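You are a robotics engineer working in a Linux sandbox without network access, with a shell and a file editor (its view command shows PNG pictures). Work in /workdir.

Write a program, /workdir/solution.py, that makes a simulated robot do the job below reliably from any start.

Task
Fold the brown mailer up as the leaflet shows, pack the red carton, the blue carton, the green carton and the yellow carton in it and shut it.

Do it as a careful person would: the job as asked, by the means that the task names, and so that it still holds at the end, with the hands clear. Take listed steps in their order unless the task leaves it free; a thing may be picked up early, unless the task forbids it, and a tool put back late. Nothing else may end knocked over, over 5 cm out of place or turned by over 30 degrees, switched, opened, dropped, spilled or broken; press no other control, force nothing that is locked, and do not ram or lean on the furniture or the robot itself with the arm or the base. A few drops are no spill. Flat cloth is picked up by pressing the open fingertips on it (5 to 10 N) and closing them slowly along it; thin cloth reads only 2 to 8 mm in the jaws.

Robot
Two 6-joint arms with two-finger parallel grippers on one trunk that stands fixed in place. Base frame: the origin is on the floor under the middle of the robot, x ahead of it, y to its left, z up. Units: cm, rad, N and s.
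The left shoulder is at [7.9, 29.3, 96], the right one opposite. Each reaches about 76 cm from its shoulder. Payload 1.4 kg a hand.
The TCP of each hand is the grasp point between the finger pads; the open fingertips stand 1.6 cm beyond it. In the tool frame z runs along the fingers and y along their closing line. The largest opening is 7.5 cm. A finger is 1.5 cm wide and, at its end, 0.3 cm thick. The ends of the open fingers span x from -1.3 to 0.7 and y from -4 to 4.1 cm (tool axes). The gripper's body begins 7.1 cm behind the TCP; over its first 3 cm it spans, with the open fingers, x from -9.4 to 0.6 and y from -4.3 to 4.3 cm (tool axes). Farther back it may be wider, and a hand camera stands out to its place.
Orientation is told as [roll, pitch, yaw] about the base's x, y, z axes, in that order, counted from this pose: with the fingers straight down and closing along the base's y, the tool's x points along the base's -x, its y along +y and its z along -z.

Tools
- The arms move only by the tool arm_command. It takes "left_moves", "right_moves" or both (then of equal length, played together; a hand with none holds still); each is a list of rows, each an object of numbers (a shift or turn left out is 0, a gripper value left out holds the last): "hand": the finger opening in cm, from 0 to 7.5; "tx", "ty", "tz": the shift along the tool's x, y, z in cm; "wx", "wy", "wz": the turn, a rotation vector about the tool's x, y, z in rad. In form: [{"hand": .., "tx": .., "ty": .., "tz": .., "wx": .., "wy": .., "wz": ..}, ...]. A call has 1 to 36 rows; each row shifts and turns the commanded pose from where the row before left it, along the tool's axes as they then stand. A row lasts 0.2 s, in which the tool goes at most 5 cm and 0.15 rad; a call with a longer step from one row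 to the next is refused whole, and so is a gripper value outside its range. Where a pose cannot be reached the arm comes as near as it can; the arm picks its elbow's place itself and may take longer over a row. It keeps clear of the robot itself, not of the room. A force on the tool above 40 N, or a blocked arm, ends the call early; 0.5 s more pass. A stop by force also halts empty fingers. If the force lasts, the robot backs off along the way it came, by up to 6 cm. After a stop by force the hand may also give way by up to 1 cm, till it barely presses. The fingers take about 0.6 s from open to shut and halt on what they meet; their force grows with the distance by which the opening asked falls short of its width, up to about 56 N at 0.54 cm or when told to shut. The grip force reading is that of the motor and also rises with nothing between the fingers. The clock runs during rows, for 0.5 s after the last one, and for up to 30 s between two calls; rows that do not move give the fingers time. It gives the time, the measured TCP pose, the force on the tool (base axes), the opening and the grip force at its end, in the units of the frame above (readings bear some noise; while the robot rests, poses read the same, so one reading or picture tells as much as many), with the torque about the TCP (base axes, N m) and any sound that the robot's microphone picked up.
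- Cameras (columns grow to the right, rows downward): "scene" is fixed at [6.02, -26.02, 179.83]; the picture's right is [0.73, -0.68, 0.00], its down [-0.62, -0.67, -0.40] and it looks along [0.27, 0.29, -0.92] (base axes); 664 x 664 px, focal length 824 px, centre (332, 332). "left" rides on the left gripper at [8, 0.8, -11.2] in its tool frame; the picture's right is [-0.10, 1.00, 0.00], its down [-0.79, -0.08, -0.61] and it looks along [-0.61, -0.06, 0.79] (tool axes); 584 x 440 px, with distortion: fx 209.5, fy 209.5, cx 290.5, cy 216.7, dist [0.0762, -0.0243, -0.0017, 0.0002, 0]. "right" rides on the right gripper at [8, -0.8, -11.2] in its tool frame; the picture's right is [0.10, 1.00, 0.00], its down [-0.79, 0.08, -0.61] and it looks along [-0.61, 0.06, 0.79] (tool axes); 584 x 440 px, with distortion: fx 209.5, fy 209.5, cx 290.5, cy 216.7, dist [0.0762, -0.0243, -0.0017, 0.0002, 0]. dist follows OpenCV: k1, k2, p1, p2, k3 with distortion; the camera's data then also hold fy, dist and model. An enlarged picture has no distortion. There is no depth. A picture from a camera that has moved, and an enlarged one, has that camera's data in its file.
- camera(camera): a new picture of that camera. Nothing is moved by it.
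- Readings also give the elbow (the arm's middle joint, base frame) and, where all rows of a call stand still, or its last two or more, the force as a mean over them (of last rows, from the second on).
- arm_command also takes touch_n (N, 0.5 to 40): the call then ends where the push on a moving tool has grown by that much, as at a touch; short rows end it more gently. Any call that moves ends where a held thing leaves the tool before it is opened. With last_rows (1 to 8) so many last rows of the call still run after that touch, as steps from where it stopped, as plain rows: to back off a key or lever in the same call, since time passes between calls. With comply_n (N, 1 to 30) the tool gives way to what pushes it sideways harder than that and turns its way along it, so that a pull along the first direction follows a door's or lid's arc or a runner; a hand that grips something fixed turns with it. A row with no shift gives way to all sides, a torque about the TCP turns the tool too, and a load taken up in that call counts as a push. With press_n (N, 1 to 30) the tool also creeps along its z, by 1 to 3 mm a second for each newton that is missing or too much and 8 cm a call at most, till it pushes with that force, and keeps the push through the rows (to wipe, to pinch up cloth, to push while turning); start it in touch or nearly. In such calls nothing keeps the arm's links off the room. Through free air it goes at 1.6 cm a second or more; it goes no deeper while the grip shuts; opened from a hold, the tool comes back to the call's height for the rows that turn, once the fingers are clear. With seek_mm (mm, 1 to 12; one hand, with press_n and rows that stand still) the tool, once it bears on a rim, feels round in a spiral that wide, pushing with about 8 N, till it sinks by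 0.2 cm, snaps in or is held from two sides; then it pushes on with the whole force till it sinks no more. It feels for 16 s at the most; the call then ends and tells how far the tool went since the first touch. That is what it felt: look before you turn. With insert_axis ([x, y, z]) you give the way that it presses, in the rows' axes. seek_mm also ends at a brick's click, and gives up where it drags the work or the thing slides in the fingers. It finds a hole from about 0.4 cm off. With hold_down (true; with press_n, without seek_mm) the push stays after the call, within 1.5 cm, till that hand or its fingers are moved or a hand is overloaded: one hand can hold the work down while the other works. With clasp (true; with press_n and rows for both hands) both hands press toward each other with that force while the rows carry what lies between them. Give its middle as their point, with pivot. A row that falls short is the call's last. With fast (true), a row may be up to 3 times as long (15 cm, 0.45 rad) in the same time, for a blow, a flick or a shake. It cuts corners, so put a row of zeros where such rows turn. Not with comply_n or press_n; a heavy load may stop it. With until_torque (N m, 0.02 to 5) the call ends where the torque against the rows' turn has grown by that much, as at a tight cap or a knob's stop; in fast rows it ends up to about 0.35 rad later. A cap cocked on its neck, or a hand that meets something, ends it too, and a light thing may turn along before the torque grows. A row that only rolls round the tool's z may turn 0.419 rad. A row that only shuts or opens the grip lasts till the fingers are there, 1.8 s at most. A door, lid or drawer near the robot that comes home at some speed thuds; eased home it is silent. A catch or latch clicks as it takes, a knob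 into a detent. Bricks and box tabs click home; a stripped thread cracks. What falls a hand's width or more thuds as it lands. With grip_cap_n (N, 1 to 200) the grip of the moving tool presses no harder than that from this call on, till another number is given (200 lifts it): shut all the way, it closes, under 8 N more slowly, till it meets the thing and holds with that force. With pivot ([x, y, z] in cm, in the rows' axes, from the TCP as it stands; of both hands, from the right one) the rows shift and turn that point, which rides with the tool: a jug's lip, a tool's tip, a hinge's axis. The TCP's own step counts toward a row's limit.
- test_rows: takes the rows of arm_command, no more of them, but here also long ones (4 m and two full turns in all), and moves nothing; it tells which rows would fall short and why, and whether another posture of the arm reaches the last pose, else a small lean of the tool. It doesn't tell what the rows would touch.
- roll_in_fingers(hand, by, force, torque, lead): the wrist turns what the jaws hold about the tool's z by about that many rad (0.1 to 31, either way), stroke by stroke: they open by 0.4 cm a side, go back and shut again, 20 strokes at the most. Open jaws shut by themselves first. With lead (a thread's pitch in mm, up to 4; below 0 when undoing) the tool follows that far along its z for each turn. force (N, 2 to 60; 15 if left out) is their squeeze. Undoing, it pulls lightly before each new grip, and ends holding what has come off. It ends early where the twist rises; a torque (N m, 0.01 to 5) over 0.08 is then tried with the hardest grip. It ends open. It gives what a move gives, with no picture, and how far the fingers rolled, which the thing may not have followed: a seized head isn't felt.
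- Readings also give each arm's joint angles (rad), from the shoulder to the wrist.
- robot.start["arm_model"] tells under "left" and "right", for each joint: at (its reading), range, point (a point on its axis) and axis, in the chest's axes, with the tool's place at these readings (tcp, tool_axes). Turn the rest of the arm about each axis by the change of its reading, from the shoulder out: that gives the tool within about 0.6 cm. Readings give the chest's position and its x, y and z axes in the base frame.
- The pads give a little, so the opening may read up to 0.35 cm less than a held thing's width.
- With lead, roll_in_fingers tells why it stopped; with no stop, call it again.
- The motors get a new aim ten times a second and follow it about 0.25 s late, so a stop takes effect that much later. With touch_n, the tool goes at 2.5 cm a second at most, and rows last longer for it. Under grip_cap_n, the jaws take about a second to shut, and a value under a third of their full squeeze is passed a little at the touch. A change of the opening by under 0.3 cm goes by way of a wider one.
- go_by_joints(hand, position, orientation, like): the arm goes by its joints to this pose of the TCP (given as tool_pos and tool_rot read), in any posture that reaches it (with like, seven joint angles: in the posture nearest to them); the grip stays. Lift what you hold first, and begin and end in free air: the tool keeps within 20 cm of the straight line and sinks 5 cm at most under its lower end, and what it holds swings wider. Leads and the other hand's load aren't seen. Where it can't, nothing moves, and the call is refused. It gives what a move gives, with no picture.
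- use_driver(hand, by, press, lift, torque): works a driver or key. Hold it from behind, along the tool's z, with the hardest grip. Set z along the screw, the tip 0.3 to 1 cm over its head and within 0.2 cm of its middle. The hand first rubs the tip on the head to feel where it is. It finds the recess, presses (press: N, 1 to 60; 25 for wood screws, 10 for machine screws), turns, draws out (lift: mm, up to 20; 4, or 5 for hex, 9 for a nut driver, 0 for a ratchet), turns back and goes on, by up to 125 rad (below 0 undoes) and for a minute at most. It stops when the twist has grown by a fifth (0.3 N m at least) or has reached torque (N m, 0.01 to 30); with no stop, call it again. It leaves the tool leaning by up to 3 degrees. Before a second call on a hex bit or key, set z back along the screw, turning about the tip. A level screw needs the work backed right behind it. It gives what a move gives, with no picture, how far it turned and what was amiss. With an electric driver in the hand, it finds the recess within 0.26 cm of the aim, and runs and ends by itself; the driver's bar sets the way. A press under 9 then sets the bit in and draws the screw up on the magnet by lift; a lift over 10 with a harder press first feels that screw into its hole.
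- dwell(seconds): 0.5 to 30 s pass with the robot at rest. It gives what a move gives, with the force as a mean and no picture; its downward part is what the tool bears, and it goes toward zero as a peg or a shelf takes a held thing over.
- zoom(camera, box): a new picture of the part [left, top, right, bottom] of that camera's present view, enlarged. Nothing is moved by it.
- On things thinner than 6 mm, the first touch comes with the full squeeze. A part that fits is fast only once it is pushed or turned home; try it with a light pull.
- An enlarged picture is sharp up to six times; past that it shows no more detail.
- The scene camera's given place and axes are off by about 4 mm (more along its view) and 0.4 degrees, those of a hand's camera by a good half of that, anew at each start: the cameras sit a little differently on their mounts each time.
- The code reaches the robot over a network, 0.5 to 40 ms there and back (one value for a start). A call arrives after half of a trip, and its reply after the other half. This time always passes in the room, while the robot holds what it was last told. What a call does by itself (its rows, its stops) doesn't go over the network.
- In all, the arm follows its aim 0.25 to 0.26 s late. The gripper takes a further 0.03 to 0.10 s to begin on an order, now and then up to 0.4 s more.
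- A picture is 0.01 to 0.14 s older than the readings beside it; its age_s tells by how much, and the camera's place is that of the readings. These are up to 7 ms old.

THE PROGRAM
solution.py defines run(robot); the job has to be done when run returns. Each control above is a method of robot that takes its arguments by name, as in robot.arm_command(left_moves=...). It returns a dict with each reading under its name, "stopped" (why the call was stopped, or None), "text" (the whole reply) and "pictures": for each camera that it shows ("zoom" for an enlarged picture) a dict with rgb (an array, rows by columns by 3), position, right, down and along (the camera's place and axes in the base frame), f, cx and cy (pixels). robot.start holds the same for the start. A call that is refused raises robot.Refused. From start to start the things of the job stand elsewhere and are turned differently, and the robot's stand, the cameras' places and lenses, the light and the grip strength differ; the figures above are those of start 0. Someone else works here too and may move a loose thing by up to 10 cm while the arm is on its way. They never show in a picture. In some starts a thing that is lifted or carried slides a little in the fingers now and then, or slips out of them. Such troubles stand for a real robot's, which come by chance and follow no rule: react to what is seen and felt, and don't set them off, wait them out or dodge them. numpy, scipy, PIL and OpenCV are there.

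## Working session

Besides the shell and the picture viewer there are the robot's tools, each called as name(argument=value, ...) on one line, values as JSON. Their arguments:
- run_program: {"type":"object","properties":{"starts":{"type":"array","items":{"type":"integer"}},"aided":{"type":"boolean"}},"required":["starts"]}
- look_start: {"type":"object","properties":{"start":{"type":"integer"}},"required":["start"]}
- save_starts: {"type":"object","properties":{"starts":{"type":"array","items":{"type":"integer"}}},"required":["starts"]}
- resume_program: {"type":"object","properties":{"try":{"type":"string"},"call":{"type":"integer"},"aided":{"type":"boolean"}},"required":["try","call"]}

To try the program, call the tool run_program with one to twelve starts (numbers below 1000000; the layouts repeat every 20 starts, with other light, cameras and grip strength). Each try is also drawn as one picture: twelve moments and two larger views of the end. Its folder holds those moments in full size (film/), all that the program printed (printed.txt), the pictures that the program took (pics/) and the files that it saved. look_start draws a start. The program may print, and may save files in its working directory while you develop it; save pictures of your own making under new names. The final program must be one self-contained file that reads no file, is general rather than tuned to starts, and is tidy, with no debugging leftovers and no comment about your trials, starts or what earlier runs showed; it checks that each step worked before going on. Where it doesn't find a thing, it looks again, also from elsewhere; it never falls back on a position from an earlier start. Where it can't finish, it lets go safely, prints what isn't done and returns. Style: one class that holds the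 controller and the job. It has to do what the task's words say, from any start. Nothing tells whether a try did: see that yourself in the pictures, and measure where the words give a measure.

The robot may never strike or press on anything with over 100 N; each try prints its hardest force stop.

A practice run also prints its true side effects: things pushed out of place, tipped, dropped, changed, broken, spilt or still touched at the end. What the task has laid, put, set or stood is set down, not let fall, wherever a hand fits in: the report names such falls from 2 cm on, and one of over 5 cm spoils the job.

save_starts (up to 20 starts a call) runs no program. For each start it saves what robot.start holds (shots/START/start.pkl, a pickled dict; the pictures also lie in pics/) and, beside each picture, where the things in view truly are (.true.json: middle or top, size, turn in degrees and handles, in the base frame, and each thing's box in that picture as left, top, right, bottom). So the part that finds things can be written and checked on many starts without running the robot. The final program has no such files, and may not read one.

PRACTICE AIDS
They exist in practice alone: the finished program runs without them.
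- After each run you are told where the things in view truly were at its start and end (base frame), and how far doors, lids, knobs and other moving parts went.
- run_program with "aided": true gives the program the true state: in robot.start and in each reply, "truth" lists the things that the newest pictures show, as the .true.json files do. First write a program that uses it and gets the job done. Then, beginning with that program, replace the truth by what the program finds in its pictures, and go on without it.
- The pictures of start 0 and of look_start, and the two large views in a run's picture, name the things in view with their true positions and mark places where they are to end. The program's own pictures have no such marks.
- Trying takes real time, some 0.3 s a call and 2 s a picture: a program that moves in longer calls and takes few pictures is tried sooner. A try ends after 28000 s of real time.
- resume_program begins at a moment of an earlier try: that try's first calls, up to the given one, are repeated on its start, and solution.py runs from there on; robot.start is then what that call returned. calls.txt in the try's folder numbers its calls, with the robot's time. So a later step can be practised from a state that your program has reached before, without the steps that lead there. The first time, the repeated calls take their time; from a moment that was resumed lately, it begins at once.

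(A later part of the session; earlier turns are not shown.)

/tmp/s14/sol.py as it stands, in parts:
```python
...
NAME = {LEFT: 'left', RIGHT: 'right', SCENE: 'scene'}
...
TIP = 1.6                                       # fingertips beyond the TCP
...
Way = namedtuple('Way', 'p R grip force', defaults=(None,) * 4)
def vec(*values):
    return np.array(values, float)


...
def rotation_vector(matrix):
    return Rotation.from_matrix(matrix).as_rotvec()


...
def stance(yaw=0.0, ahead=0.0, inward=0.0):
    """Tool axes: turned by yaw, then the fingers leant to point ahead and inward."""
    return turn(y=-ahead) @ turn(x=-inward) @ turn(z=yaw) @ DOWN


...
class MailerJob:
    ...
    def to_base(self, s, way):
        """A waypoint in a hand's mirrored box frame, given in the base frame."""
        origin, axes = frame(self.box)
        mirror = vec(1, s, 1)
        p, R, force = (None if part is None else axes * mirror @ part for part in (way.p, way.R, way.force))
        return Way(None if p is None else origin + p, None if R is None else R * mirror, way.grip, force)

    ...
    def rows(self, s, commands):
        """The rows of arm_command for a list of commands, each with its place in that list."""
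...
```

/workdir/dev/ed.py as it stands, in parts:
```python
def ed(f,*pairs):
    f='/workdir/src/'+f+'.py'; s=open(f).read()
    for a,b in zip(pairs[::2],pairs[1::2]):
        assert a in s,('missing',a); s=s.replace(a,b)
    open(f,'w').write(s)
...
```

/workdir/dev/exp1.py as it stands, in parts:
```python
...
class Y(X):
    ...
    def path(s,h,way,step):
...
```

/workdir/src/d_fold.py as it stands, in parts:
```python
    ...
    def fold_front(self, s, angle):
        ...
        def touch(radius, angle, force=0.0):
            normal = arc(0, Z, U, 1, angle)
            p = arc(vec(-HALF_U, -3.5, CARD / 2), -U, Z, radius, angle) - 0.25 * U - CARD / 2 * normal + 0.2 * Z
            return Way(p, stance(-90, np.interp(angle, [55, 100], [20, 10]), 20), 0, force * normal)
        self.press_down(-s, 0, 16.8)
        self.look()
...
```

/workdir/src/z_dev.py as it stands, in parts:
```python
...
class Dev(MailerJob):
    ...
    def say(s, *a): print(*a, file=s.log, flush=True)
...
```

```bash
cd /workdir; cat src/f_lid.py src/g_job.py src/z_dev.py src/build.py; cat dev/sim2.py; cat dev/v.sh dev/ed.py dev/rec.py
```

```text
    # ------------------------------------------------------------------ the lid

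    def lid_frame(self, angle):
        """The lid's hinge, the way along the lid from it, and the lid's inward normal."""
        slope = self.fold['back'] + angle
        return arc(BACK_HINGE, U, Z, WALL, self.fold['back']), arc(0, U, Z, 1, slope), arc(0, Z, -U, 1, slope)

    def curl(self, s, hinge, out, inside, R, radius, force, start, angle):
        """Folds a flap of the lid: one fingertip goes round with it, the other stays behind the lid."""
        def touch(a, push=0.0):
            tip = arc(0, out, inside, radius, a) - arc(0, inside, -out, CARD / 2 + 0.35 * max(cos(a), 0), a)
            grip = max(tip @ inside + np.interp(a, [90, 130], [0.7, 0.2]), 0)
            along = cos(a) * np.interp(a, [110, 140], [1, 0.3]) * inside - sin(a) * out
            return Way(hinge + tip - grip / 2 * inside, R, grip, push * along)
        self.go(s, Way(hinge + radius * out - 2.5 * inside, R, 0), step=2.5)
        self.go(s, *[touch(a, force * (a >= start)) for a in np.linspace(0, angle, 7)], step=0.8, wait=4)
        self.go(s, *[touch(a) for a in np.linspace(angle, 45, 5)[1:]], step=1.5)
        self.arm[s].way_out.insert(0, Way(touch(45).p + 4 * out, R))

    def fold_tuck(self, s, angle):
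        self.hold_lid(-s)
        self.go(-s, Way(force=-8 * Z))
        self.look()
        hinge, along, inside = self.lid_frame(self.fold['lid'])
        hinge = hinge + LID * along + 2 * V
        R = stance(-90, 90 - self.fold['back'] - self.fold['lid'], 25)
        self.approach(s, Way(vec(5, 18, 21), R, 0), Way(hinge + 7 * along - 2.5 * inside + 4 * V, R))
        self.curl(s, hinge, along, inside, R, 3.6, 4.2, self.fold['tuck'], angle)
        self.fold['tuck'] = 56

    def fold_wing(self, s, angle):
        if self.arm[-s].holds != 'lid':
            self.hold_front(-s)
        hinge, along, inside = self.lid_frame(self.fold['lid'])
        hinge = hinge + 4 * along + WING_V * V
        R = stance(-90, 90 - self.fold['back'] - self.fold['lid'], 72)
        self.approach(s, Way(hinge + 9 * V - 2.5 * inside + Z, R, 0))
        self.curl(s, hinge, V, inside, R, 3.1, 2.5, self.fold['wing', s], angle)
        self.fold['wing', s] = 82

    def shut_lid(self, s, bend):
        """Brings the lid down between two fingertips, one of which bends the tuck in behind the front wall."""
        pointing = stance(-90, inward=25)[:, 2]

        def on_lid(angle, radius, gap=0.0):
            hinge, along, inside = self.lid_frame(angle)
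            return hinge + radius * along - (CARD / 2 + gap) * inside

        def on_tuck(angle, tuck):
            hinge, along, inside = self.lid_frame(angle)
            return arc(hinge + LID * along, along, inside, 3.3, tuck) - arc(0, inside, -along, CARD / 2, tuck)

        def both(angle, tuck, radius, gap=0.0):
            return pads(on_tuck(angle, tuck), on_lid(angle, radius, gap), pointing)

        def lid_only(angle, radius, grip, slope):
            p = on_lid(angle, radius)
            return pads(arc(p, -U, -Z, grip, slope), p, pointing)
        self.free_hands()
        lid, tuck = self.fold['lid'], self.fold['tuck']
        radii = ([0, 30, 50], [7.6, 5.2, 4.6])
        start = both(lid, tuck - 10, np.interp(lid, *radii), 1.2)
        self.approach(s, Way(vec(3, 16, 22), start.R, start.grip), Way(start.p + 5 * Z, start.R))
        self.go(s, start, step=1.5)
        self.go(s, *[both(lid, a, np.interp(lid, *radii), 0.4) for a in np.linspace(tuck, 100, 3)], step=0.7)
        self.go(s, *[both(a, np.interp(a, [20, 50], [100, bend]), np.interp(a, *radii))
                     for a in np.linspace(lid + 3, 70, 8)], step=0.7)
        self.go(s, lid_only(74, 5, 6.3, 8), lid_only(82, 6, 6.3, 3), lid_only(90, 6.5, 3, 0), step=0.7)
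        self.go(s, Way(force=-5 * Z), wait=7)
        self.arm[s].way_out = [Way(vec(-3, 0, 8)), Way(vec(-3, 2, 16)), Way(vec(0, 16, 18))]
        self.fold.update({'lid': 90, 'tuck': 90, ('wing', LEFT): 90, ('wing', RIGHT): 90})

    # ------------------------------------------------------------------ the job

    def recover(self):
        """After trouble: lets go, lifts both hands clear and looks how things are."""
        for s in sorted(SIDES, key=lambda s: self.arm[s].holds is not None):
            self.withdraw(s)

    def until(self, what, done, action, s, *hinges, tries=4):
        """Repeats an action of one hand until a look at some hinges shows that it has worked."""
        for attempt in range(tries):
            if done():
                return
            try:
                action(attempt)
                self.withdraw(s)
            except InterruptedError as trouble:
                print(f'{what}: {trouble}')
                self.recover()
            self.look(*hinges)
        if not done():
            raise RuntimeError(f'{what} did not work')

    def set_crease(self, s, hinge, action, angle, least, wanted, most):
        """Bends a hinge to an angle, and farther each time, until it comes to rest at `least` or more."""
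        def bend(attempt):
            nonlocal angle
            if attempt and self.fold[hinge] > least - 25:
                angle = min(angle + (wanted - self.fold[hinge]) / 0.62, most)
            action(angle)
        name = hinge if isinstance(hinge, str) else f'{NAME[hinge[1]]} {hinge[0]}'
        self.until(f'folding the {name}', lambda: self.fold[hinge] >= least, bend, s, hinge)

    def prepare(self):
        self.survey()
        self.choose_work_place()
        for s in SIDES:
            self.withdraw(s)
        for colour in COLOURS:
            if self.in_the_way(self.cartons[colour], self.work):
                self.clear_away(colour)
                self.free_hands()

    def lead_hand(self):
        """The hand that gets at its back ear more easily."""
        def cost(s):
            pry = Way(vec(7.3, 15.5, 0.3), stance(inward=15), 4)
            return self.strain(s, pry) + self.to_base(s, pry).p[0] / 5 - 5 * min(self.room(s, pry, None), 1)
        return min(SIDES, key=cost)

    def start_walls(self):
        s = self.lead_hand()
        self.until('lifting the back wall', lambda: self.fold['back'] > 22,
                   lambda attempt: self.lift_back(s, attempt), s, 'back', ('back ear', s), tries=12)
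        self.until('lifting the front wall', lambda: self.fold['front'] > 30, lambda _: self.lift_front(-s), -s, 'front')

    def raise_walls(self):
        s = LEFT if self.box[1] > 0 else RIGHT
        self.set_crease(s, 'back', lambda angle: self.fold_back(s, angle), 150, 84.5, 88, 162)
        self.set_crease(s, 'front', lambda angle: self.fold_front(s, angle), 149, 84.5, 88, 162)

    def fold_ears(self):
        for s, wall in product(SIDES, END):
            self.set_crease(s, (wall + ' ear', s), lambda angle: self.fold_ear(s, wall, angle), 138, 58, 75, 160)

    def fold_sides(self):
        for s in SIDES[::-1]:
            self.until(f'locking the {NAME[s]} wall', lambda: s in self.latched, lambda _: self.fold_side(s),
                       s, ('outer', s), ('top', s), ('inner', s), tries=6)

    def pack_cartons(self):
        self.free_hands()
        for _ in range(14):
            self.find_cartons()
            waiting = [colour for colour in COLOURS if not self.is_packed(colour)]
            if not waiting:
                return
            colour = min(waiting, key=lambda colour: self.cartons[colour].pose[0])
            try:
                self.pack(colour)
                self.free_hands()
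            except InterruptedError as trouble:
                print(f'packing the {colour} carton: {trouble}')
                self.recover()
                self.look()
        raise RuntimeError('the cartons could not all be packed')

    def fold_flaps(self):
        self.set_crease(LEFT, 'tuck', lambda angle: self.fold_tuck(LEFT, angle), 108, 50, 58, 125)
        for s in SIDES:
            self.set_crease(s, ('wing', s), lambda angle: self.fold_wing(s, angle), 146, 77, 83, 168)

    def shut(self):
        s = LEFT if self.box[1] > 0 else RIGHT
        self.until('shutting the lid', lambda: self.fold['lid'] > 85, lambda attempt: self.shut_lid(s, 116 + 4 * attempt),
                   s, 'lid', 'tuck')

    def steps(self):
        return [('find the mailer and the cartons', self.prepare), ('start the creases', self.start_walls),
                ('raise the back and front walls', self.raise_walls), ('fold the ears in', self.fold_ears),
                ('lock the side walls', self.fold_sides), ('pack the cartons', self.pack_cartons),
                ('fold the wings and the tuck', self.fold_flaps), ('shut the lid', self.shut)]

    def run(self):
        steps = self.steps()
        try:
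            while steps:
                steps[0][1]()
                steps.pop(0)
            print('The mailer is folded, packed and shut.')
        except (RuntimeError, InterruptedError, self.robot.Refused) as trouble:
            print(f'Stopped: {trouble}. Not done: {", ".join(name for name, _ in steps)}.')
            self.recover()


def run(robot):
    MailerJob(robot).run()


# ======================================================================== DEV
import pickle, sys, base64, traceback, os
np.set_printoptions(suppress=True, linewidth=250, precision=2)
TN = {'front wall': 'front', 'back wall': 'back', 'lid': 'lid', 'tuck flap': 'tuck'}
SH = {'base': 'tip', 'front': 'F', 'back': 'B', 'lid': 'Lid', 'tuck': 'T'}
for s_ in SIDES:
    for a_, b_, c_ in (('front ear', 'front ear', 'fe'), ('back ear', 'back ear', 'be'), ('outer wall', 'outer', 'o'), ('wall top', 'top', 't'), ('inner wall', 'inner', 'i'), ('lid wing', 'wing', 'w')):
        TN[NAME[s_] + ' ' + a_] = (b_, s_); SH[b_, s_] = NAME[s_][0].upper() + c_
fm = lambda v, d=1: ','.join('%.*f' % (d, x + 0) for x in v)
class Tap:
    def __init__(t, r, job): t.r = r; t.job = job; t.start = r.start; t.Refused = r.Refused; t.n = 0
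    def __getattr__(t, k):
        def f(**kw):
            t.n += 1; out = getattr(t.r, k)(**kw); t.job.absorb(out); t.job.keep(k, kw, out); return out
        return f
class Dev(MailerJob):
    def __init__(s, robot):
        s.log = open('log.txt', 'w'); s.T = dict(fold=dict.fromkeys(HINGES, 0.), cartons={}); s.shown = dict(s.T['fold']); s.recs = []; s.stand_in = type(robot).__name__ == 'Sim'
        tap = Tap(robot, s)
        if STATE:
            d = pickle.loads(base64.b64decode(STATE)); tap.n = d.pop('n'); s.__dict__.update(thaw(d)); s.robot = tap
        else: MailerJob.__init__(s, tap)
        s.absorb(robot.start)
    def say(s, *a): print(*a, file=s.log, flush=True)
    def absorb(s, out):
        s.fresh = set()
        for t in out.get('truth', []):
            if t['name'] == 'brown mailer': s.T['box'] = vec(*t['centre'][:2], (t['yaw'] + 180) % 180 - 90); s.T['z'] = t['centre'][2] - 74; s.T['tilt'] = s.T['fold']['base'] = t['tilt']; s.fresh.add('box')
            elif 'now' in t: s.T['fold'][TN[t['name'][13:]]] = t['now']; s.fresh.add(TN[t['name'][13:]])
            elif t['name'].endswith('carton'): s.T['cartons'][t['name'][:-7]] = t
    def keep(s, k, kw, out):
        if k in ('zoom', 'camera') and out.get('pictures') and SAVE:
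            pic = dict(list(out['pictures'].values())[0]); pic['rgb'] = cv2.imencode('.png', pic['rgb'])[1]
            os.makedirs('rec', exist_ok=True); pickle.dump(dict(n=s.robot.n, k=k, kw=kw, pic=pic, truth=out.get('truth'), T=s.T, state=s.frozen()), open('rec/%04d.pkl' % s.robot.n, 'wb'))
    def tr(s, full=False):
        if 'box' not in s.T: return ''
        o = 'box %s/%.0f' % (fm(s.T['box']), s.T['tilt'])
        for k, a in list(s.T['fold'].items())[1:]:
            if abs(a - s.shown[k]) > 2 or (full and abs(a) > 1.5): o += ' %s=%.0f' % (SH[k], a); s.shown[k] = a
        return o
    def caller(s):
        f = sys._getframe(2)
        while f.f_code.co_name in ('go', 'move', 'settle'): f = f.f_back
        return f.f_code.co_name
    def move(s, ways, **kw):
        try: MailerJob.move(s, ways, **kw)
        finally:
            h = list(ways)[0]; L = s.reading; a = s.aim(h).p; F = s.to_box(h, frame(s.box)[0] + L[NAME[h] + '_contact_force']).p; st = s.solve(h, *s.arm[h].aim[:2], s.arm[h].q)[1]
            s.say('%d %.0f %s %s @%s e%s F%s w%.2f' % (s.robot.n, L['t'], s.caller(), NAME[h][0], fm(a), fm(s.tip(h) - a), fm(F, 0), s.width(h)), 'STRAIN%d' % st if st > 4 else '', s.tr())
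            if s.stand_in and s.caller() in SNAP: s.robot.r.snap(s.caller())
    def play(s, rows, options):
        out = MailerJob.play(s, rows, options); x = [l for l in s.reading['text'].split('\n') if 'heard' in l or 'HIT' in l]
        if out[0] or x: s.say('  !!', (out[0] or '')[:110], *x)
        return out
    def frozen(s):
        return freeze({k: v for k, v in s.__dict__.items() if k not in ('log', 'recs', 'robot', 'stand_in')} | dict(n=s.robot.n, reading={k: v for k, v in s.reading.items() if k != 'pictures'}))
    def mark(s, name):
        pickle.dump(s.frozen(), open('state_%s.pkl' % name, 'wb')); s.say('== MARK', name, 'call', s.robot.n, 't', s.reading['t'], s.tr(True))
        if s.stand_in: s.robot.r.dump(name)
    def until(s, what, *a, **k):
        s.say('--', what); MailerJob.until(s, what, *a, **k)
    def blind(s): return s.stand_in and not RENDER
    def true_cartons(s):
        return {c: Block(vec(*t['centre'][:2], t['yaw']), CARTON) for c, t in s.T['cartons'].items()}
    def survey(s):
        if not s.blind(): return MailerJob.survey(s)
        s.box = s.T['box']; s.cartons = s.true_cartons(); o, A = frame(s.box)
        P = np.vstack([o + p.outline @ A.T for p in PANELS.values()] + [block_points(c) for c in s.cartons.values()])[:, :2]; s.table = np.array([P.min(0), P.max(0)])
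    def look(s, *hinges):
        s.asked = hinges; s.looks = getattr(s, 'looks', 0) + 1
        if s.blind(): s.robot.zoom()
        elif TRUTH: s.mailer_views(3)
        else: MailerJob.look(s, *hinges)
        if TRUTH or s.blind(): s.box = s.T['box'] + NOISE * np.random.randn(3) * [.1, .1, .5]; s.fold.update(s.T['fold']); s.say('  look', s.tr(), *['[%s=%.0f]' % (SH[h], s.fold[h]) for h in hinges])
        else: s.say('  look', fm(s.box), *['[%s=%.0f]' % (SH[h], s.fold[h]) for h in hinges], *(['| err', fm(s.box - s.T['box'])] + ['%s%+.0f' % (SH[h], s.fold[h] - a) for h, a in s.T['fold'].items() if abs(s.fold[h] - a) > 3] if 'box' in s.T else []))
    def find_cartons(s, *a):
        if s.blind(): s.look(); s.cartons = s.true_cartons()
        else: MailerJob.find_cartons(s, *a)
        s.say('  cartons', *['%s %s/%.0f' % (c, fm(s.to_box(1, frame(b.pose)[0]).p[:2]), (b.pose[2] - s.box[2]) % 180) for c, b in s.cartons.items()])
    def see_carton(s, eye, colour, guess):
        if s.blind(): return 0, s.true_cartons()[colour]
        m, b = MailerJob.see_carton(s, eye, colour, guess)
        if b: s.say('  see', NAME[eye], '%.2f' % m, s.cerr(colour, b), '' if b.size[2] == 2 else 'TIPPED')
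        return m, b
    def cerr(s, c, b):
        if c not in s.T['cartons']: return c + ' ?'
        e = b.pose - s.true_cartons()[c].pose; e[2] = (e[2] + 90) % 180 - 90; return c + ' ' + fm(e)
    def find_blank(s, *a):
        MailerJob.find_blank(s, *a); s.say('  blank', fm(s.box, 2), s.tr())
        if 'box' in s.T and not s.arm[1].fit.any():
            (a, A), (b, B) = frame(s.box), frame(s.T['box']); s.scene = s.scene._replace(p=b + B @ A.T @ (s.scene.p - a), R=B @ A.T @ s.scene.R); s.box = s.T['box']
    def calibrate(s, h):
        global fit_arm; keep = fit_arm; got = []
        def spy(arm, sg): got[:] = sg; return keep(arm, sg)
        fit_arm = spy
        try: ok = MailerJob.calibrate(s, h)
        finally: fit_arm = keep
        arm = s.arm[h]; E = []
        for q, seen in got:
            p, R = true_pose(arm, q, arm.fit); c = mounted(arm.lens, p, R, arm.fit); W = seen.R @ c.R.T; E.append(np.r_[seen.p + W @ (p - c.p) - p, np.degrees(rotation_vector(W))])
        s.say('  CAL', NAME[h], len(got), 'rms', fm(np.std(E, 0), 2), 'fit', fm(arm.fit, 1)); return ok
    def view(s, eye, points=None):
        f = sys._getframe(1); who = []
        while f.f_back: who.append(f.f_code.co_name); f = f.f_back
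        s.why = dict(eye=eye, who=who, hinges=getattr(s, 'asked', ())); return MailerJob.view(s, eye, points)
def freeze(x):
    if isinstance(x, SimpleNamespace): return ('__ns', freeze(vars(x)))
    if hasattr(x, '_fields'): return ('__nt', type(x).__name__, [freeze(v) for v in x])
    if isinstance(x, dict): return {k: freeze(v) for k, v in x.items()}
    return [freeze(v) for v in x] if isinstance(x, list) else x
def thaw(x):
    if isinstance(x, tuple) and len(x) and isinstance(x[0], str):
        if x[0] == '__ns': return SimpleNamespace(**thaw(x[1]))
        if x[0] == '__nt': return globals()[x[1]](*thaw(x[2]))
    if isinstance(x, dict): return {k: thaw(v) for k, v in x.items()}
    return [thaw(v) for v in x] if isinstance(x, list) else x
RENDER = False; STATE = None; TRUTH = True; SAVE = True; NOISE = 0; SNAP = (); FIRST = 0; LAST = 8; EXTRA = None
def run(robot):
    j = Dev(robot); globals()['print'] = lambda *a, **k: __import__('builtins').print(*a, **(k or dict(file=j.log, flush=True)))
    try:
        for k, (name, step) in list(enumerate(j.steps()))[FIRST:LAST]:
            step(); j.mark(k + 1)
        if EXTRA: EXTRA(j)
    except Exception:
        j.say('FAILED', ''.join(traceback.format_exc().splitlines(True)[-1 if sys.exc_info()[0] is RuntimeError else -8:]))
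    j.say('END', j.tr(True))
"""build.py [final | key=value ...]  (state=path embeds a saved state; x=file appends a file)"""
import sys,base64
def build(args):
    src=''.join(open('/workdir/src/'+f+'.py').read() for f in 'a_head a_model a_see b_ctrl c_see d_fold e_pack f_lid g_job'.split())
    if 'final' in args: return src
    src+=open('/workdir/src/z_dev.py').read()
    for a in args:
        k,v=a.split('=',1)
        src+='STATE=%r\n'%base64.b64encode(open(v,'rb').read()).decode() if k=='state' else open(v).read() if k=='x' else a+'\n'
    return src
if __name__=='__main__': s=build(sys.argv[1:]); compile(s,'s','exec'); open('/workdir/solution.py','w').write(s)
"""stand-in v2: python3 sim2.py START FIRST LAST [key=value..]"""
import os,sys; os.environ['OMP_NUM_THREADS']='1'; sys.path[:0]=['/workdir/dev','/workdir/src']
import model
from model import *
from lay import things
rect=lambda a,b,c,d:[(a,c),(b,c),(b,d),(a,d)]
for k,p in enumerate(PAN):
    if p[0]=='base': PAN[k]=(*p[:4],[rect(-5.15,-1.08,-8.83,8.83),rect(1.08,5.15,-8.83,8.83),rect(-1.08,1.08,-7.94,7.94),rect(-1.08,1.08,8.41,8.83),rect(-1.08,1.08,-8.83,-8.41)])
    if p[0][1:]=='i': p[4].append(np.array([(-1,20.3),(1,20.3),(.8,20.58),(-.8,20.58)])*[1,1 if p[0][0]=='L' else -1])
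LONG=dict(F='front wall',B='back wall',Lid='lid',T='tuck flap',**{s[0].upper()+b:s+' '+a for s in('left','right') for a,b in (('front ear','fe'),('back ear','be'),('outer wall','o'),('wall top','t'),('inner wall','i'),('lid wing','w'))})
HL=dict(F=17,B=17,Lid=15.4,T=14.5,**{s+k:v for s in 'LR' for k,v in dict(fe=5,be=5,o=10.3,t=9.7,i=9.7,w=9).items()})
COL=dict(red='.8 .1 .1',green='.1 .6 .2',blue='.1 .2 .8',yellow='.9 .8 .1')
class Sim:
    class Refused(Exception): pass
    def __init__(s,start):
        s.n=start; s.S=S=pickle.load(open(f'/workdir/shots/{start}/start.pkl','rb')); T=things(start%20); b=T['brown mailer']; x=''
        for c in COL:
            t=T[c+' carton']; x+=f'<body name="{c}" pos="{m_(t["centre"])}" euler="0 0 {np.radians(t["yaw"])}"><freejoint/><geom name="c_{c}" type="box" size=".031 .016 .01" mass=".025" contype="4" conaffinity="15" priority="1" friction=".4" rgba="{COL[c]} 1"/></body>'
        s.m,s.d,s.ch=build(S['arm_model'],b['centre'][:2],np.radians(b['yaw']+90),x,mu=.6); m,d=s.m,s.d
        s.names=[m.geom(i).name for i in range(m.ngeom)]; m.geom_priority[[n[:2] in('l_','r_') for n in s.names]]=4
        s.q={h:s.ch[h].q0.copy() for h in s.ch}; s.cmd={h:s.ch[h].fk(s.q[h]) for h in s.ch}; s.g={h:7.5 for h in s.ch}; s.gc=dict(s.g); d.qpos[[6,7,14,15]]=.0375
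        s.hn=list(HL); J=[m.joint(n) for n in s.hn]; s.hq=[j.qposadr[0] for j in J]; s.hv=[j.dofadr[0] for j in J]; s.hj=[j.id for j in J]; s.M=np.array(list(HL.values()))*.01
        s.top=np.full(len(J),.23); s.set=np.zeros(len(J)); s.lock=np.full(len(J),np.nan); m.dof_damping[s.hv]=.02*s.M; s.frames=[]; s.bad={}; s.snd=''; s.hinge(0)
        s.advance(s.q,.2); s.start=dict(S,**s.read()); s.start['pictures']=S['pictures']
    def hinge(s,dt):
        q=s.d.qpos[s.hq]; top=s.top=np.maximum(s.top,abs(q)); e=.23+.42*(top-.23); e2=np.maximum(.23,.38*top+.065); sg=np.sign(s.set+1e-9)
        s.set=np.clip(s.set,q-np.where(sg>0,e,np.minimum(e,.5)),q+np.where(sg>0,np.minimum(e,.5),e)); s.set+=(np.clip(s.set,q-e2,q+e2)-s.set)*dt/2.5
        k=s.M*(.85+.35*np.exp(-(top-.23)/.6))/e; L=np.isfinite(s.lock)
        s.m.qpos_spring[s.hq]=np.where(L,s.lock,s.set); s.m.jnt_stiffness[s.hj]=np.where(L,3,k); s.m.dof_frictionloss[s.hv]=.05*s.M
        for S in 'LR':
            i=[s.hn.index(S+n) for n in 'oti']; o,t,ii=np.degrees(q[i])
            if not L[i[0]] and t>=79.5 and abs(t+ii-180)<4 and abs(o-90)<5: s.lock[i]=q[i]; s.snd='heard: click\n'
    def advance(s,q,T):
        n=max(1,int(round(T/.01))); d=s.d
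        for k in range(1,n+1):
            for h,o in (('left',0),('right',7)):
                d.ctrl[o:o+6]=s.q[h]+(q[h]-s.q[h])*k/n; s.gc[h]+=np.clip(s.g[h]-s.gc[h],-.125,.125); d.ctrl[o+6]=(s.gc[h]-(.25 if s.gc[h]==0 else 0))/200
            mujoco.mj_step(s.m,d,10); s.hinge(.01)
            if k%10==0:
                for a,b in d.contact.geom:
                    a,b=sorted((s.names[a],s.names[b]))
                    if (a[:2]=='l_' and b[:2]=='r_') or a=='beam' or any(x[:2] in('l_','r_') and x[2:4] not in('f1','f-') for x in (a,b)): s.bad[a+':'+b]=1
        s.q=dict(q)
    def read(s):
        d=s.d; r=dict(t=round(d.time,1),stopped=None,text=s.snd,pictures={}); s.snd=''
        for h,o in (('left',0),('right',8)):
            q=d.qpos[o:o+6].copy(); p,R,P,A=s.ch[h].fk(q,True); J=np.r_[np.cross(A,p-P).T/100,A.T]; W=np.linalg.solve(J.T,(q-s.q[h])*KP)
            r.update({h+'_tool_pos':p.round(2).tolist(),h+'_tool_rot':Rot.from_matrix(R@R0).as_euler('xyz').round(3).tolist(),h+'_joint angles':np.insert(q,2,0).tolist(),h+'_gripper_width':round((d.qpos[o+6]+d.qpos[o+7])*100,2),h+'_contact_force':W[:3].round(1).tolist()})
        def th(n,b,off):
            b=d.body(b); M=b.xmat.reshape(3,3); return dict(name=n,centre=b.xpos*100,yaw=np.degrees(np.arctan2(-M[0,1],M[1,1]))+off,tilt=np.degrees(np.arccos(min(1,M[2,2]))))
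        r['truth']=[th('brown mailer','base',-90)]+[th(c+' carton',c,0) for c in COL]+[dict(name='brown mailer '+LONG[n],now=np.degrees(d.qpos[i])) for n,i in zip(s.hn,s.hq)]
        if s.bad: r['text']+='HIT '+' '.join(list(s.bad)[:4]); s.bad={}
        return r
    def arm_command(s,left_moves=(),right_moves=(),grip_cap_n=None):
        M={h:m for h,m in dict(left=left_moves,right=right_moves).items() if m}; stop=None
        for h in M:
            if grip_cap_n: s.m.actuator_forcerange[6 if h=='left' else 13]=np.array([-2,2])*min(56,grip_cap_n)
        for k in range(max(map(len,M.values()))):
            q=dict(s.q)
            for h in M:
                r=M[h][k]; p,R=s.cmd[h]; t=[r.get(a,0) for a in('tx','ty','tz')]; w=[r.get(a,0) for a in('wx','wy','wz')]; assert np.linalg.norm(t)<=5 and np.linalg.norm(w)<=.15
                s.cmd[h]=(p+R@t,R@rv(w)); q[h],mg=s.ch[h].ik(*s.cmd[h],s.q[h]); s.g[h]=r.get('hand',s.g[h])
            s.advance(q,.2)
        s.advance(s.q,.5); return s.read()
    KEYS='q cmd g gc top set lock'.split()
    def dump(s,n): pickle.dump((s.d.qpos.copy(),s.d.time,[getattr(s,k) for k in s.KEYS]),open(f'sim_{n}.pkl','wb'))
    def load(s,n):
        s.d.qpos[:],s.d.time,v=pickle.load(open(f'sim_{n}.pkl','rb')); s.__dict__.update(zip(s.KEYS,v)); s.hinge(0); s.advance(s.q,.2); s.start.update(s.read(),pictures=s.start['pictures'])
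    def dwell(s,seconds): s.advance(s.q,seconds); return s.read()
    def snap(s,tag=''):
        c=s.d.body('base').xpos*100+[0,0,5]; im=np.vstack([render(s.m,s.d,c+e,c,220,.3) for e in s.eyes]); cv2.putText(im,'%.0f %s'%(s.d.time,tag),(3,12),0,.45,(0,255,255)); s.frames.append(im)
    eyes=([-50,8,38],[-8,-60,18])
    def camera(s,camera): return s.zoom(camera,None)
    def zoom(s,camera=None,box=None):
        if not camera: return s.read()
        c=s.S['pictures'][camera]; p=np.array(c['position']); A=np.array([c['right'],c['down'],c['along']]).T; H,W=c['rgb'].shape[:2]
        if camera!='scene':
            R=Rot.from_euler('xyz',s.S[camera+'_tool_rot']).as_matrix()@R0; o=0 if camera=='left' else 8; p1,R1=s.ch[camera].fk(s.d.qpos[o:o+6]); p=p1+R1@R.T@(p-s.S[camera+'_tool_pos']); A=R1@R.T@A
        l,t,r,b=box or (0,0,W,H); assert 0<=l<r<=W and 0<=t<b<=H; k=420/max(r-l,b-t); w,h=int((r-l)*k),int((b-t)*k); f,cx,cy=c['f']*k,(c['cx']-l)*k,(c['cy']-t)*k
        x,y=np.meshgrid(np.arange(w)+.5,np.arange(h)+.5); V=np.stack([(x-cx)/f,(y-cy)/f,x*0+1],-1).reshape(-1,3)@A.T; V/=np.linalg.norm(V,axis=1)[:,None]; n=len(V); gid=np.zeros(n,np.int32); N=np.zeros(n*3); m=s.m
        m.geom_group[:]=[n_[:5] in(camera[0]+'_cam',camera[0]+'_sta') for n_ in s.names]; mujoco.mj_multiRay(m,s.d,p/100,V.ravel(),np.array([1,0,0,0,0,0],np.uint8),1,-1,gid,np.zeros(n),N,n,3.)
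        col=m.geom_rgba[:,:3].copy(); col[[n_[:2] in('l_','r_') for n_ in s.names]]=.2; im=np.where(gid[:,None]<0,.5,col[gid]*(.7+.3*(N.reshape(-1,3)@[-.45,.35,.8]))[:,None])*255
        return dict(s.read(),pictures={'zoom' if box else camera:dict(rgb=im.reshape(h,w,3).astype('u1'),position=p,right=A[:,0],down=A[:,1],along=A[:,2],f=f,cx=cx,cy=cy)})
    def film(s,out='/workdir/dev/s.png',cols=6):
        F=s.frames[:12]; F=F+[F[0]*0]*(-len(F)%min(cols,len(F))); cv2.imwrite(out,np.vstack([np.hstack(F[i:i+cols]) for i in range(0,len(F),cols)]))
if __name__=='__main__':
    from build import build as mk
    n,a,b=map(int,sys.argv[1:4]); os.makedirs(f'/tmp/s{n}',exist_ok=True); os.chdir(f'/tmp/s{n}'); r=Sim(n); args=[f'FIRST={a}',f'LAST={b}']+sys.argv[4:]
    if a: r.load(a); args.append(f'state=state_{a}.pkl')
    src=mk(args); open('sol.py','w').write(src); G={'__name__':'sol'}; exec(compile(src,'sol.py','exec'),G); G['run'](r)
    if r.frames: r.film()
# v.sh LOG : brief view
grep -v " withdraw [lr] \| approach [lr] \|^  look box[^[]*$" $1 | cut -c1-${2:-170}
def ed(f,*pairs):
    f='/workdir/src/'+f+'.py'; s=open(f).read()
    for a,b in zip(pairs[::2],pairs[1::2]):
        assert a in s,('missing',a); s=s.replace(a,b)
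    open(f,'w').write(s)
def fn(f,name,new):
    "replace a whole function/method"
    import re
    f='/workdir/src/'+f+'.py'; s=open(f).read(); m=re.search(r'^( *)def '+name+r'\(',s,re.M); ind=len(m.group(1))
    e=re.search(r'\n\n+(?= {0,%d}\S|\Z)'%ind,s[m.start():]); end=m.start()+e.start() if e else len(s)
    open(f,'w').write(s[:m.start()]+new.strip('\n')+s[end:] if new else s[:m.start()]+s[m.start()+e.end():])
import sys,time,json,glob; sys.path[:0]=['/workdir/dev','/workdir/src']
from build import build
exec(compile(build([]),'sol','exec'))
class Play:
    def __init__(s,pic): s.pic=pic
    def camera(s,camera): return dict(pictures={camera:s.pic})
    def zoom(s,**k): return dict(pictures=dict(zoom=s.pic))
def raw(f):
    d=pickle.load(open(f,'rb')); d['f']=f; return d
def load(d):
    if isinstance(d,str): d=raw(d)
    j=MailerJob.__new__(MailerJob); j.__dict__.update(thaw(d['state'])); pic=dict(d['pic']); pic['rgb']=cv2.imdecode(pic['rgb'],1); j.robot=Play(pic); j.rgb=pic['rgb']; j.n=d['n']
    return j,j.view(j.why['eye'])
def draw(rgb,v,state,col=(0,255,0)):
    P,N,k,sil=contours(v,shape_of(state)); im=rgb[...,::-1].copy(); e=cv2.Canny((v.blocked<999).astype('u1')*255,50,100)>0; im[e]=(255,0,0)
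    for p,s in zip(project(v.camera,P),sil): cv2.circle(im,tuple((p*4).astype(int)),6,col if s else (0,0,255),-1,cv2.LINE_AA,2)
    return im
def sheet(ims,cols,size,out='/tmp/m.png'):
    T=[]
    for im in ims:
        k=size/max(im.shape[:2]); im=cv2.resize(im,None,fx=k,fy=k,interpolation=cv2.INTER_AREA); t=np.zeros((size,size,3),'u1'); t[:im.shape[0],:im.shape[1]]=im[:size,:size]; T.append(t)
    T+=[T[0]*0]*(-len(T)%cols); cv2.imwrite(out,np.vstack([np.hstack(T[i:i+cols]) for i in range(0,len(T),cols)]))
```

```bash
cd /workdir; grep -n "option" dev/model.py | cut -c1-400; tail -30 runs/049_start14/log.txt | cut -c1-160; ls runs/049_start14
```

```text
51:    xml=f'''<mujoco><compiler angle="radian"/><option timestep=".001" integrator="implicitfast" cone="elliptic" impratio="10" noslip_iterations="2"/>
191 274 approach r @-10.8,3.5,11.3 e-0.4,0.2,-0.1 F-1,3,-0 w5.97  box 37.0,0.0,3.0/39
192 275 lift_front r @-5.9,3.5,7.9 e-0.3,1.8,-0.2 F-12,5,10 w5.95  box 38.9,-0.1,8.0/36 B=88 Lid=-14 Lo=5 Lw=-6
193 277 pinch r @-5.9,3.5,7.9 e0.0,0.0,0.3 F-1,1,1 w0.00  box 36.8,0.1,4.0/26 B=67 Lid=-3 Lo=0 Lw=-1
lifting the front wall: the fingers missed the front
194 279 withdraw l @11.4,6.2,4.9 e0.2,0.2,0.7 F-3,0,2 w4.01 STRAIN5 box 36.6,0.0,4.0/18
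195 281 withdraw l @14.4,16.5,7.1 e0.2,-0.1,0.2 F-5,-2,1 w4.01 STRAIN17 box 36.8,0.6,2.0/0 B=74 Lbe=-17
196 285 withdraw l @0.0,24.0,14.0 e-0.1,-0.1,0.1 F3,1,0 w7.47  box 36.8,0.6,2.0/0 Lid=-1 Rbe=-22
197 286 withdraw r @-5.9,3.5,7.9 e0.1,-0.1,0.3 F-1,1,1 w3.99  box 36.8,0.6,2.0/0
198 288 withdraw r @-10.8,3.5,11.3 e0.1,-0.4,0.4 F0,-2,-2 w3.99  box 36.8,0.6,2.0/0
199 291 withdraw r @0.0,24.0,14.0 e0.2,0.2,-0.0 F-3,-0,1 w7.46  box 36.8,0.6,2.0/0
  look box 36.8,0.6,2.0/0 [F=0]
203 295 approach l @8.5,16.5,11.3 e0.2,0.2,-0.2 F-4,-1,1 w4.99  box 36.8,0.6,2.0/0
204 296 hold_lid l @7.4,6.2,7.7 e-0.6,0.1,-0.3 F4,-0,-3 w4.99  box 36.8,0.6,2.0/0
205 298 pinch l @7.4,6.2,7.7 e-0.2,0.0,-0.3 F3,1,0 w0.20  box 36.6,0.6,2.0/1
206 299 carry l @7.4,6.2,7.7 e-0.1,0.1,-0.2 F4,-0,-1 w0.20  box 35.1,0.7,0.0/1
207 301 lift_front l @11.7,6.2,4.5 e-0.0,0.2,1.1 F5,-3,14 w0.20 STRAIN10 box 37.3,-0.1,4.0/36 Lbe=-12
208 306 approach r @-10.8,3.5,11.3 e-0.3,0.1,-0.3 F-1,2,0 w5.97  box 37.2,-0.2,5.0/37 Lbe=-15
209 307 lift_front r @-5.9,3.5,7.9 e-0.1,1.6,-0.1 F-11,7,8 w5.96  box 39.4,-0.5,9.0/36 B=94 Lid=-22 Lbe=-6 Lo=4 Lw=-5
210 309 pinch r @-5.9,3.5,7.9 e-0.3,1.2,-0.4 F-6,3,4 w0.00  box 38.3,-0.4,7.0/23 B=78 Lid=-19 Lw=-3
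lifting the front wall: the fingers missed the front
211 310 withdraw l @11.7,6.2,4.5 e-0.1,0.2,1.4 F0,-1,10 w4.01 STRAIN10 box 38.3,-0.3,8.0/22 Lid=-7 Lbe=-9 Lo=1
212 312 withdraw l @14.9,16.5,6.5 e-0.2,0.0,-0.0 F1,2,-2 w4.01 STRAIN14 box 38.2,0.2,7.0/0 Lbe=-17
213 316 withdraw l @0.0,24.0,14.0 e-0.1,-0.3,0.1 F4,2,0 w7.49  box 38.2,0.2,7.0/0
214 317 withdraw r @-5.9,3.5,7.9 e0.2,-0.2,0.2 F-1,2,1 w3.99  box 38.2,0.2,7.0/0
215 319 withdraw r @-10.8,3.5,11.3 e0.2,-0.3,0.2 F2,0,-3 w3.99  box 38.2,0.2,7.0/0
216 323 withdraw r @0.0,24.0,14.0 e0.3,0.3,0.0 F-2,-1,-0 w7.50  box 38.2,0.2,7.0/0
  look box 38.2,0.2,7.0/0 [F=0]
FAILED RuntimeError: lifting the front wall did not work

END box 38.2,0.2,7.0/0 B=79 Lid=-6 Lbe=-17 Rbe=-22
calls.txt
film
film.png
log.txt
pics
printed.txt
rec
solution.py
state_1.pkl
state_2.pkl
```

View /workdir/start0/pics/000_scene.png

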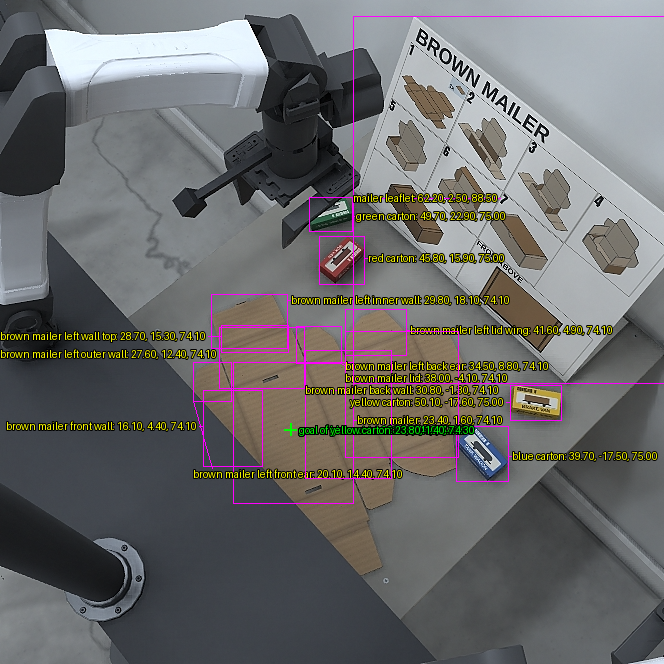

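```bash
cd /workdir; python3 - <<'E'
import sys; sys.path.insert(0,'dev')
from ed import *
ed('d_fold',"""            return Way(p, stance(-90, np.interp(angle, [55, 100], [20, 10]), 20), 0, force * normal)
""","""            ahead = min(np.interp(angle, [55, 100], [20, 10]), 5 * (self.box[0] + p[0] - 22))
            return Way(p, stance(-90, ahead, 20), 0, force * normal)
""")
E
grep MARK runs/049_start14/log.txt; python3 src/build.py state=runs/049_start14/state_1.pkl FIRST=1 LAST=5
```

```text
== MARK 1 call 76 t 85.6 box 33.5,0.3,7.0/0
== MARK 2 call 143 t 190.6 box 35.7,-0.5,8.0/0 B=98 Lid=6 Lbe=-40 Rbe=-40
```

resume_program(try="049_start14", call=76, aided=true)

```text
start 14: the program ran to its end; ended at 143 s after 36 calls; force stops 0; side effects: mailer back is still touched; picture: runs/050_start14/film.png
truly, at the start (base frame, cm): brown mailer middle [33.5, 0.3, 74.1], turned -83.0 degrees; red carton middle [50.5, 20.3, 75.0], turned -134.0 degrees; brown mailer inside top [33.9, 0.3, 74.3], turned -83.0 degrees; blue carton middle [49.8, -21.6, 75.0], turned 89.0 degrees; green carton middle [58.0, 20.4, 75.0], turned 83.0 degrees; yellow carton middle [55.6, -16.1, 75.0], turned -110.0 degrees; brown mailer right inner wall middle [35.6, -17.3, 74.1], turned to -0.0 degrees (shut 90.0, open 0.0); brown mailer left inner wall middle [31.3, 17.8, 74.1], turned to -0.0 degrees (shut 90.0, open 0.0); brown mailer right wall top middle [35.3, -14.3, 74.1], turned to -0.0 degrees (shut 90.0, open 0.0); brown mailer right front ear middle [27.1, -11.3, 74.1], turned to -0.0 degrees (shut 90.0, open 0.0); brown mailer left wall top middle [31.7, 14.8, 74.1], turned to -0.0 degrees (shut 90.0, open 0.0); brown mailer right outer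 wall middle [34.9, -11.3, 74.1], turned to -0.0 degrees (shut 90.0, open 0.0)
truly, at the end (base frame, cm): brown mailer middle [36.9, -0.9, 76.7], turned -81.0 degrees; red carton middle [50.5, 20.3, 75.0], turned -134.0 degrees; brown mailer inside top [37.3, -0.8, 76.6], turned -81.0 degrees; blue carton middle [50.3, -22.1, 75.0], turned 83.0 degrees; green carton middle [58.0, 20.4, 75.0], turned 83.0 degrees; yellow carton middle [55.6, -16.1, 75.0], turned -110.0 degrees; brown mailer left back ear middle [42.3, 10.5, 75.3], turned to 31.3 degrees (shut 90.0, open 0.0); brown mailer back wall middle [44.1, 0.2, 74.2], turned to 28.7 degrees (shut 90.0, open 0.0); brown mailer left lid wing middle [50.2, 11.0, 74.2], turned to 0.4 degrees (shut 90.0, open 0.0); brown mailer front wall middle [30.1, -2.0, 80.5], turned to 1.3 degrees (shut 90.0, open 0.0); brown mailer right front ear middle [31.9, -12.6, 80.5], turned to 1.3 degrees (shut 90.0, open 0.0); brown mailer lid middle [51.7, 1.5, 74.2], turned to 0.4 degrees (shut 90.0, open 0.0); brown mailer left outer wall middle [35.1, 10.5, 76.7], turned to 1.4 degrees (shut 90.0, open 0.0); brown mailer left wall top middle [34.6, 13.6, 76.8], turned to -0.0 degrees (shut 90.0, open 0.0); brown mailer left inner wall middle [34.2, 16.6, 76.8], turned to -0.0 degrees (shut 90.0, open 0.0); brown mailer tuck flap middle [59.0, 2.6, 74.2], turned to -0.0 degrees (shut 90.0, open 0.0)
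truly, parts that move: brown mailer right inner wall turns from 90 (shut) to 0 (open) degrees: -0 at the start, -0 to 0.1 on the way, 0.1 at the end; brown mailer left inner wall turns from 90 (shut) to 0 (open) degrees: -0 at the start, -0 to -0 on the way, -0 at the end; brown mailer right wall top turns from 90 (shut) to 0 (open) degrees: -0 at the start, -0 to 0.2 on the way, 0.2 at the end; brown mailer right front ear turns from 90 (shut) to 0 (open) degrees: -0 at the start, -0 to 1.3 on the way, 1.3 at the end; brown mailer left wall top turns from 90 (shut) to 0 (open) degrees: -0 at the start, -0 to -0 on the way, -0 at the end; brown mailer right outer wall turns from 90 (shut) to 0 (open) degrees: -0 at the start, -0 to 0.4 on the way, 0.4 at the end; brown mailer left outer wall turns from 90 (shut) to 0 (open) degrees: -0 at the start, -0 to 1.4 on the way, 1.4 at the end; brown mailer left front ear turns from 90 (shut) to 0 (open) degrees: -0 at the start, -0 to 0.8 on the way, 0.8 at the end
```

```bash
cd /workdir; sh dev/v.sh runs/050_start14/log.txt | tail -16
```

```text
  look box 36.2,-1.0,9.0/0 [B=30] [Lbe=31]
-- lifting the front wall
108 138 press_down l @8.5,5.5,0.3 e-0.1,0.2,0.1 F-2,3,14 w0.03  box 36.9,-0.9,9.0/29
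  !! out of reach, approached as far as the arm can: row 17 (row 17: the arm would meet the robot's body; short by 
lifting the front wall: out of reach, approached as far as the arm can: row 17 (row 17: the arm would meet the robot's body; short by 1.3 cm and 0.07 rad)
  !! out of reach, approached as far as the arm can: row 1 (row 1: the arm would meet the robot's body; short by 0.
FAILED     self.move({s: ways}, **options)
    ~~~~~~~~~^^^^^^^^^^^^^^^^^^^^^^
  File "solution.py", line 1514, in move
    try: MailerJob.move(s, ways, **kw)
         ~~~~~~~~~~~~~~^^^^^^^^^^^^^^^
  File "solution.py", line 649, in move
    raise InterruptedError(trouble)
InterruptedError: out of reach, approached as far as the arm can: row 1 (row 1: the arm would meet the robot's body; short by 0.3 cm and 0.017 rad)

END box 36.9,-0.9,9.0/29 B=29 Lbe=31
```

```bash
cd /workdir; grep -n -A14 "pinch" runs/050_start14/log.txt | cut -c1-130; grep -B3 -A3 "row 17" runs/050_start14/log.txt | cut -c1-130; wc -l solution.py
```

```text
16:92 111 pinch l @7.0,9.2,1.4 e0.3,0.2,0.1 F2,2,7 w0.26  box 33.5,0.2,7.0/0
17-93 113 withdraw r @6.5,5.0,0.3 e0.0,0.1,0.2 F-4,3,6 w0.02  box 33.7,0.0,8.0/1
18-94 114 withdraw r @6.5,5.0,3.8 e0.1,0.2,-0.2 F1,-1,-1 w0.02  box 34.2,-0.5,11.0/3
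19-95 116 withdraw r @0.0,24.0,14.0 e-0.1,0.1,-0.3 F4,1,1 w7.51  box 34.2,-0.5,11.0/3 Lid=3
20-97 125 lift_back l @4.6,9.2,2.4 e-0.4,-0.4,0.2 F-2,-1,4 w0.24  box 35.6,-1.6,23.0/0 B=61 Lid=0 Lbe=44
21-98 126 lift_back l @5.9,9.2,2.3 e0.7,-0.2,0.4 F-2,1,1 w0.24  box 35.6,-0.8,16.0/0 B=33 Lbe=55
22-99 128 carry l @5.9,9.2,2.3 e0.2,-0.1,0.2 F-3,-0,3 w0.24  box 36.4,-0.9,8.0/0
23-100 129 withdraw l @5.9,9.2,2.3 e-0.1,-0.0,0.1 F-4,0,2 w4.02  box 36.2,-1.0,9.0/0 B=30 Lbe=31
24-101 131 withdraw l @3.7,12.8,7.9 e0.2,0.1,-0.1 F3,-2,-2 w4.02  box 36.2,-1.0,9.0/0
25-102 132 withdraw l @0.0,24.0,14.0 e0.7,0.4,-0.1 F-2,-0,-0 w7.49  box 36.2,-1.0,9.0/0
26-  look box 36.2,-1.0,9.0/0 [B=30] [Lbe=31]
27--- lifting the front wall
28-106 133 withdraw l @-0.0,24.0,14.0 e-0.3,0.2,-0.1 F4,1,-0 w7.49  box 36.2,-1.0,9.0/0
29-107 135 approach l @8.5,5.5,3.8 e-0.2,0.2,0.2 F0,1,2 w0.03  box 36.2,-1.0,9.0/0
30-108 138 press_down l @8.5,5.5,0.3 e-0.1,0.2,0.1 F-2,3,14 w0.03  box 36.9,-0.9,9.0/29
107 135 approach l @8.5,5.5,3.8 e-0.2,0.2,0.2 F0,1,2 w0.03  box 36.2,-1.0,9.0/0
108 138 press_down l @8.5,5.5,0.3 e-0.1,0.2,0.1 F-2,3,14 w0.03  box 36.9,-0.9,9.0/29
  look box 36.9,-0.9,9.0/29
  !! out of reach, approached as far as the arm can: row 17 (row 17: the arm would meet the robot's body; short by 
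111 142 approach r @-11.7,5.0,10.1 e0.0,0.0,0.0 F-1,-1,2 w7.00  box 36.9,-0.9,9.0/29
lifting the front wall: out of reach, approached as far as the arm can: row 17 (row 17: the arm would meet the robot's body; short
  !! out of reach, approached as far as the arm can: row 1 (row 1: the arm would meet the robot's body; short by 0.
112 143 withdraw r @-11.8,4.6,9.9 e0.0,0.0,0.0 F-0,3,1 w7.00  box 36.9,-0.9,9.0/29
FAILED     self.move({s: ways}, **options)
1597 solution.py
```

```bash
cd /workdir; tail -3 runs/050_start14/calls.txt | cut -c1-300; cat > /tmp/x.py <<'E'
def EXTRA(j):
    j.box=vec(35,0,0); first=True
    for s in SIDES:
      for yaw,ahead,inward,z in ((-90,45,20,10),(-90,32,20,10),(-90,32,35,10),(-90,20,20,3),(-90,0,42,4),(-90,0,35,2),(-60,25,25,15)):
        out=[]
        for y in (-8,-3,3,8,15):
            p,R=j.arm[s].sent[:2]; p=p-TIP*R[:,2]; rows=[]
            xs=np.arange(34,14,-1.)
            for x in xs:
                w=j.to_base(s,Way(vec(x-35,y,z),stance(yaw,ahead,inward))); q=w.p-TIP*w.R[:,2]
                rows.append(dict(zip(('tx','ty','tz','wx','wy','wz'),np.r_[(q-p)@R,rotation_vector(R.T@w.R)].tolist()))); p,R=q,w.R
            t=j.robot.test_rows(**{NAME[s]+'_moves':rows})['text']
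            if first: j.say(t[:900]); first=False
            m=re.search(r'row (\d+)[^a-z]*([^;)]*)',t)
            out.append('%d:%s'%(y,'%.0f %s'%(xs[int(m.group(1))-1],m.group(2)[-12:]) if m else 'ok'))
        j.say(NAME[s],yaw,ahead,inward,z,out)
E
python3 src/build.py state=runs/049_start14/state_1.pkl FIRST=1 LAST=1 x=/tmp/x.py
```

```text
110 137.8 s zoom
111 142.0 s arm_command
112 142.7 s arm_command
```

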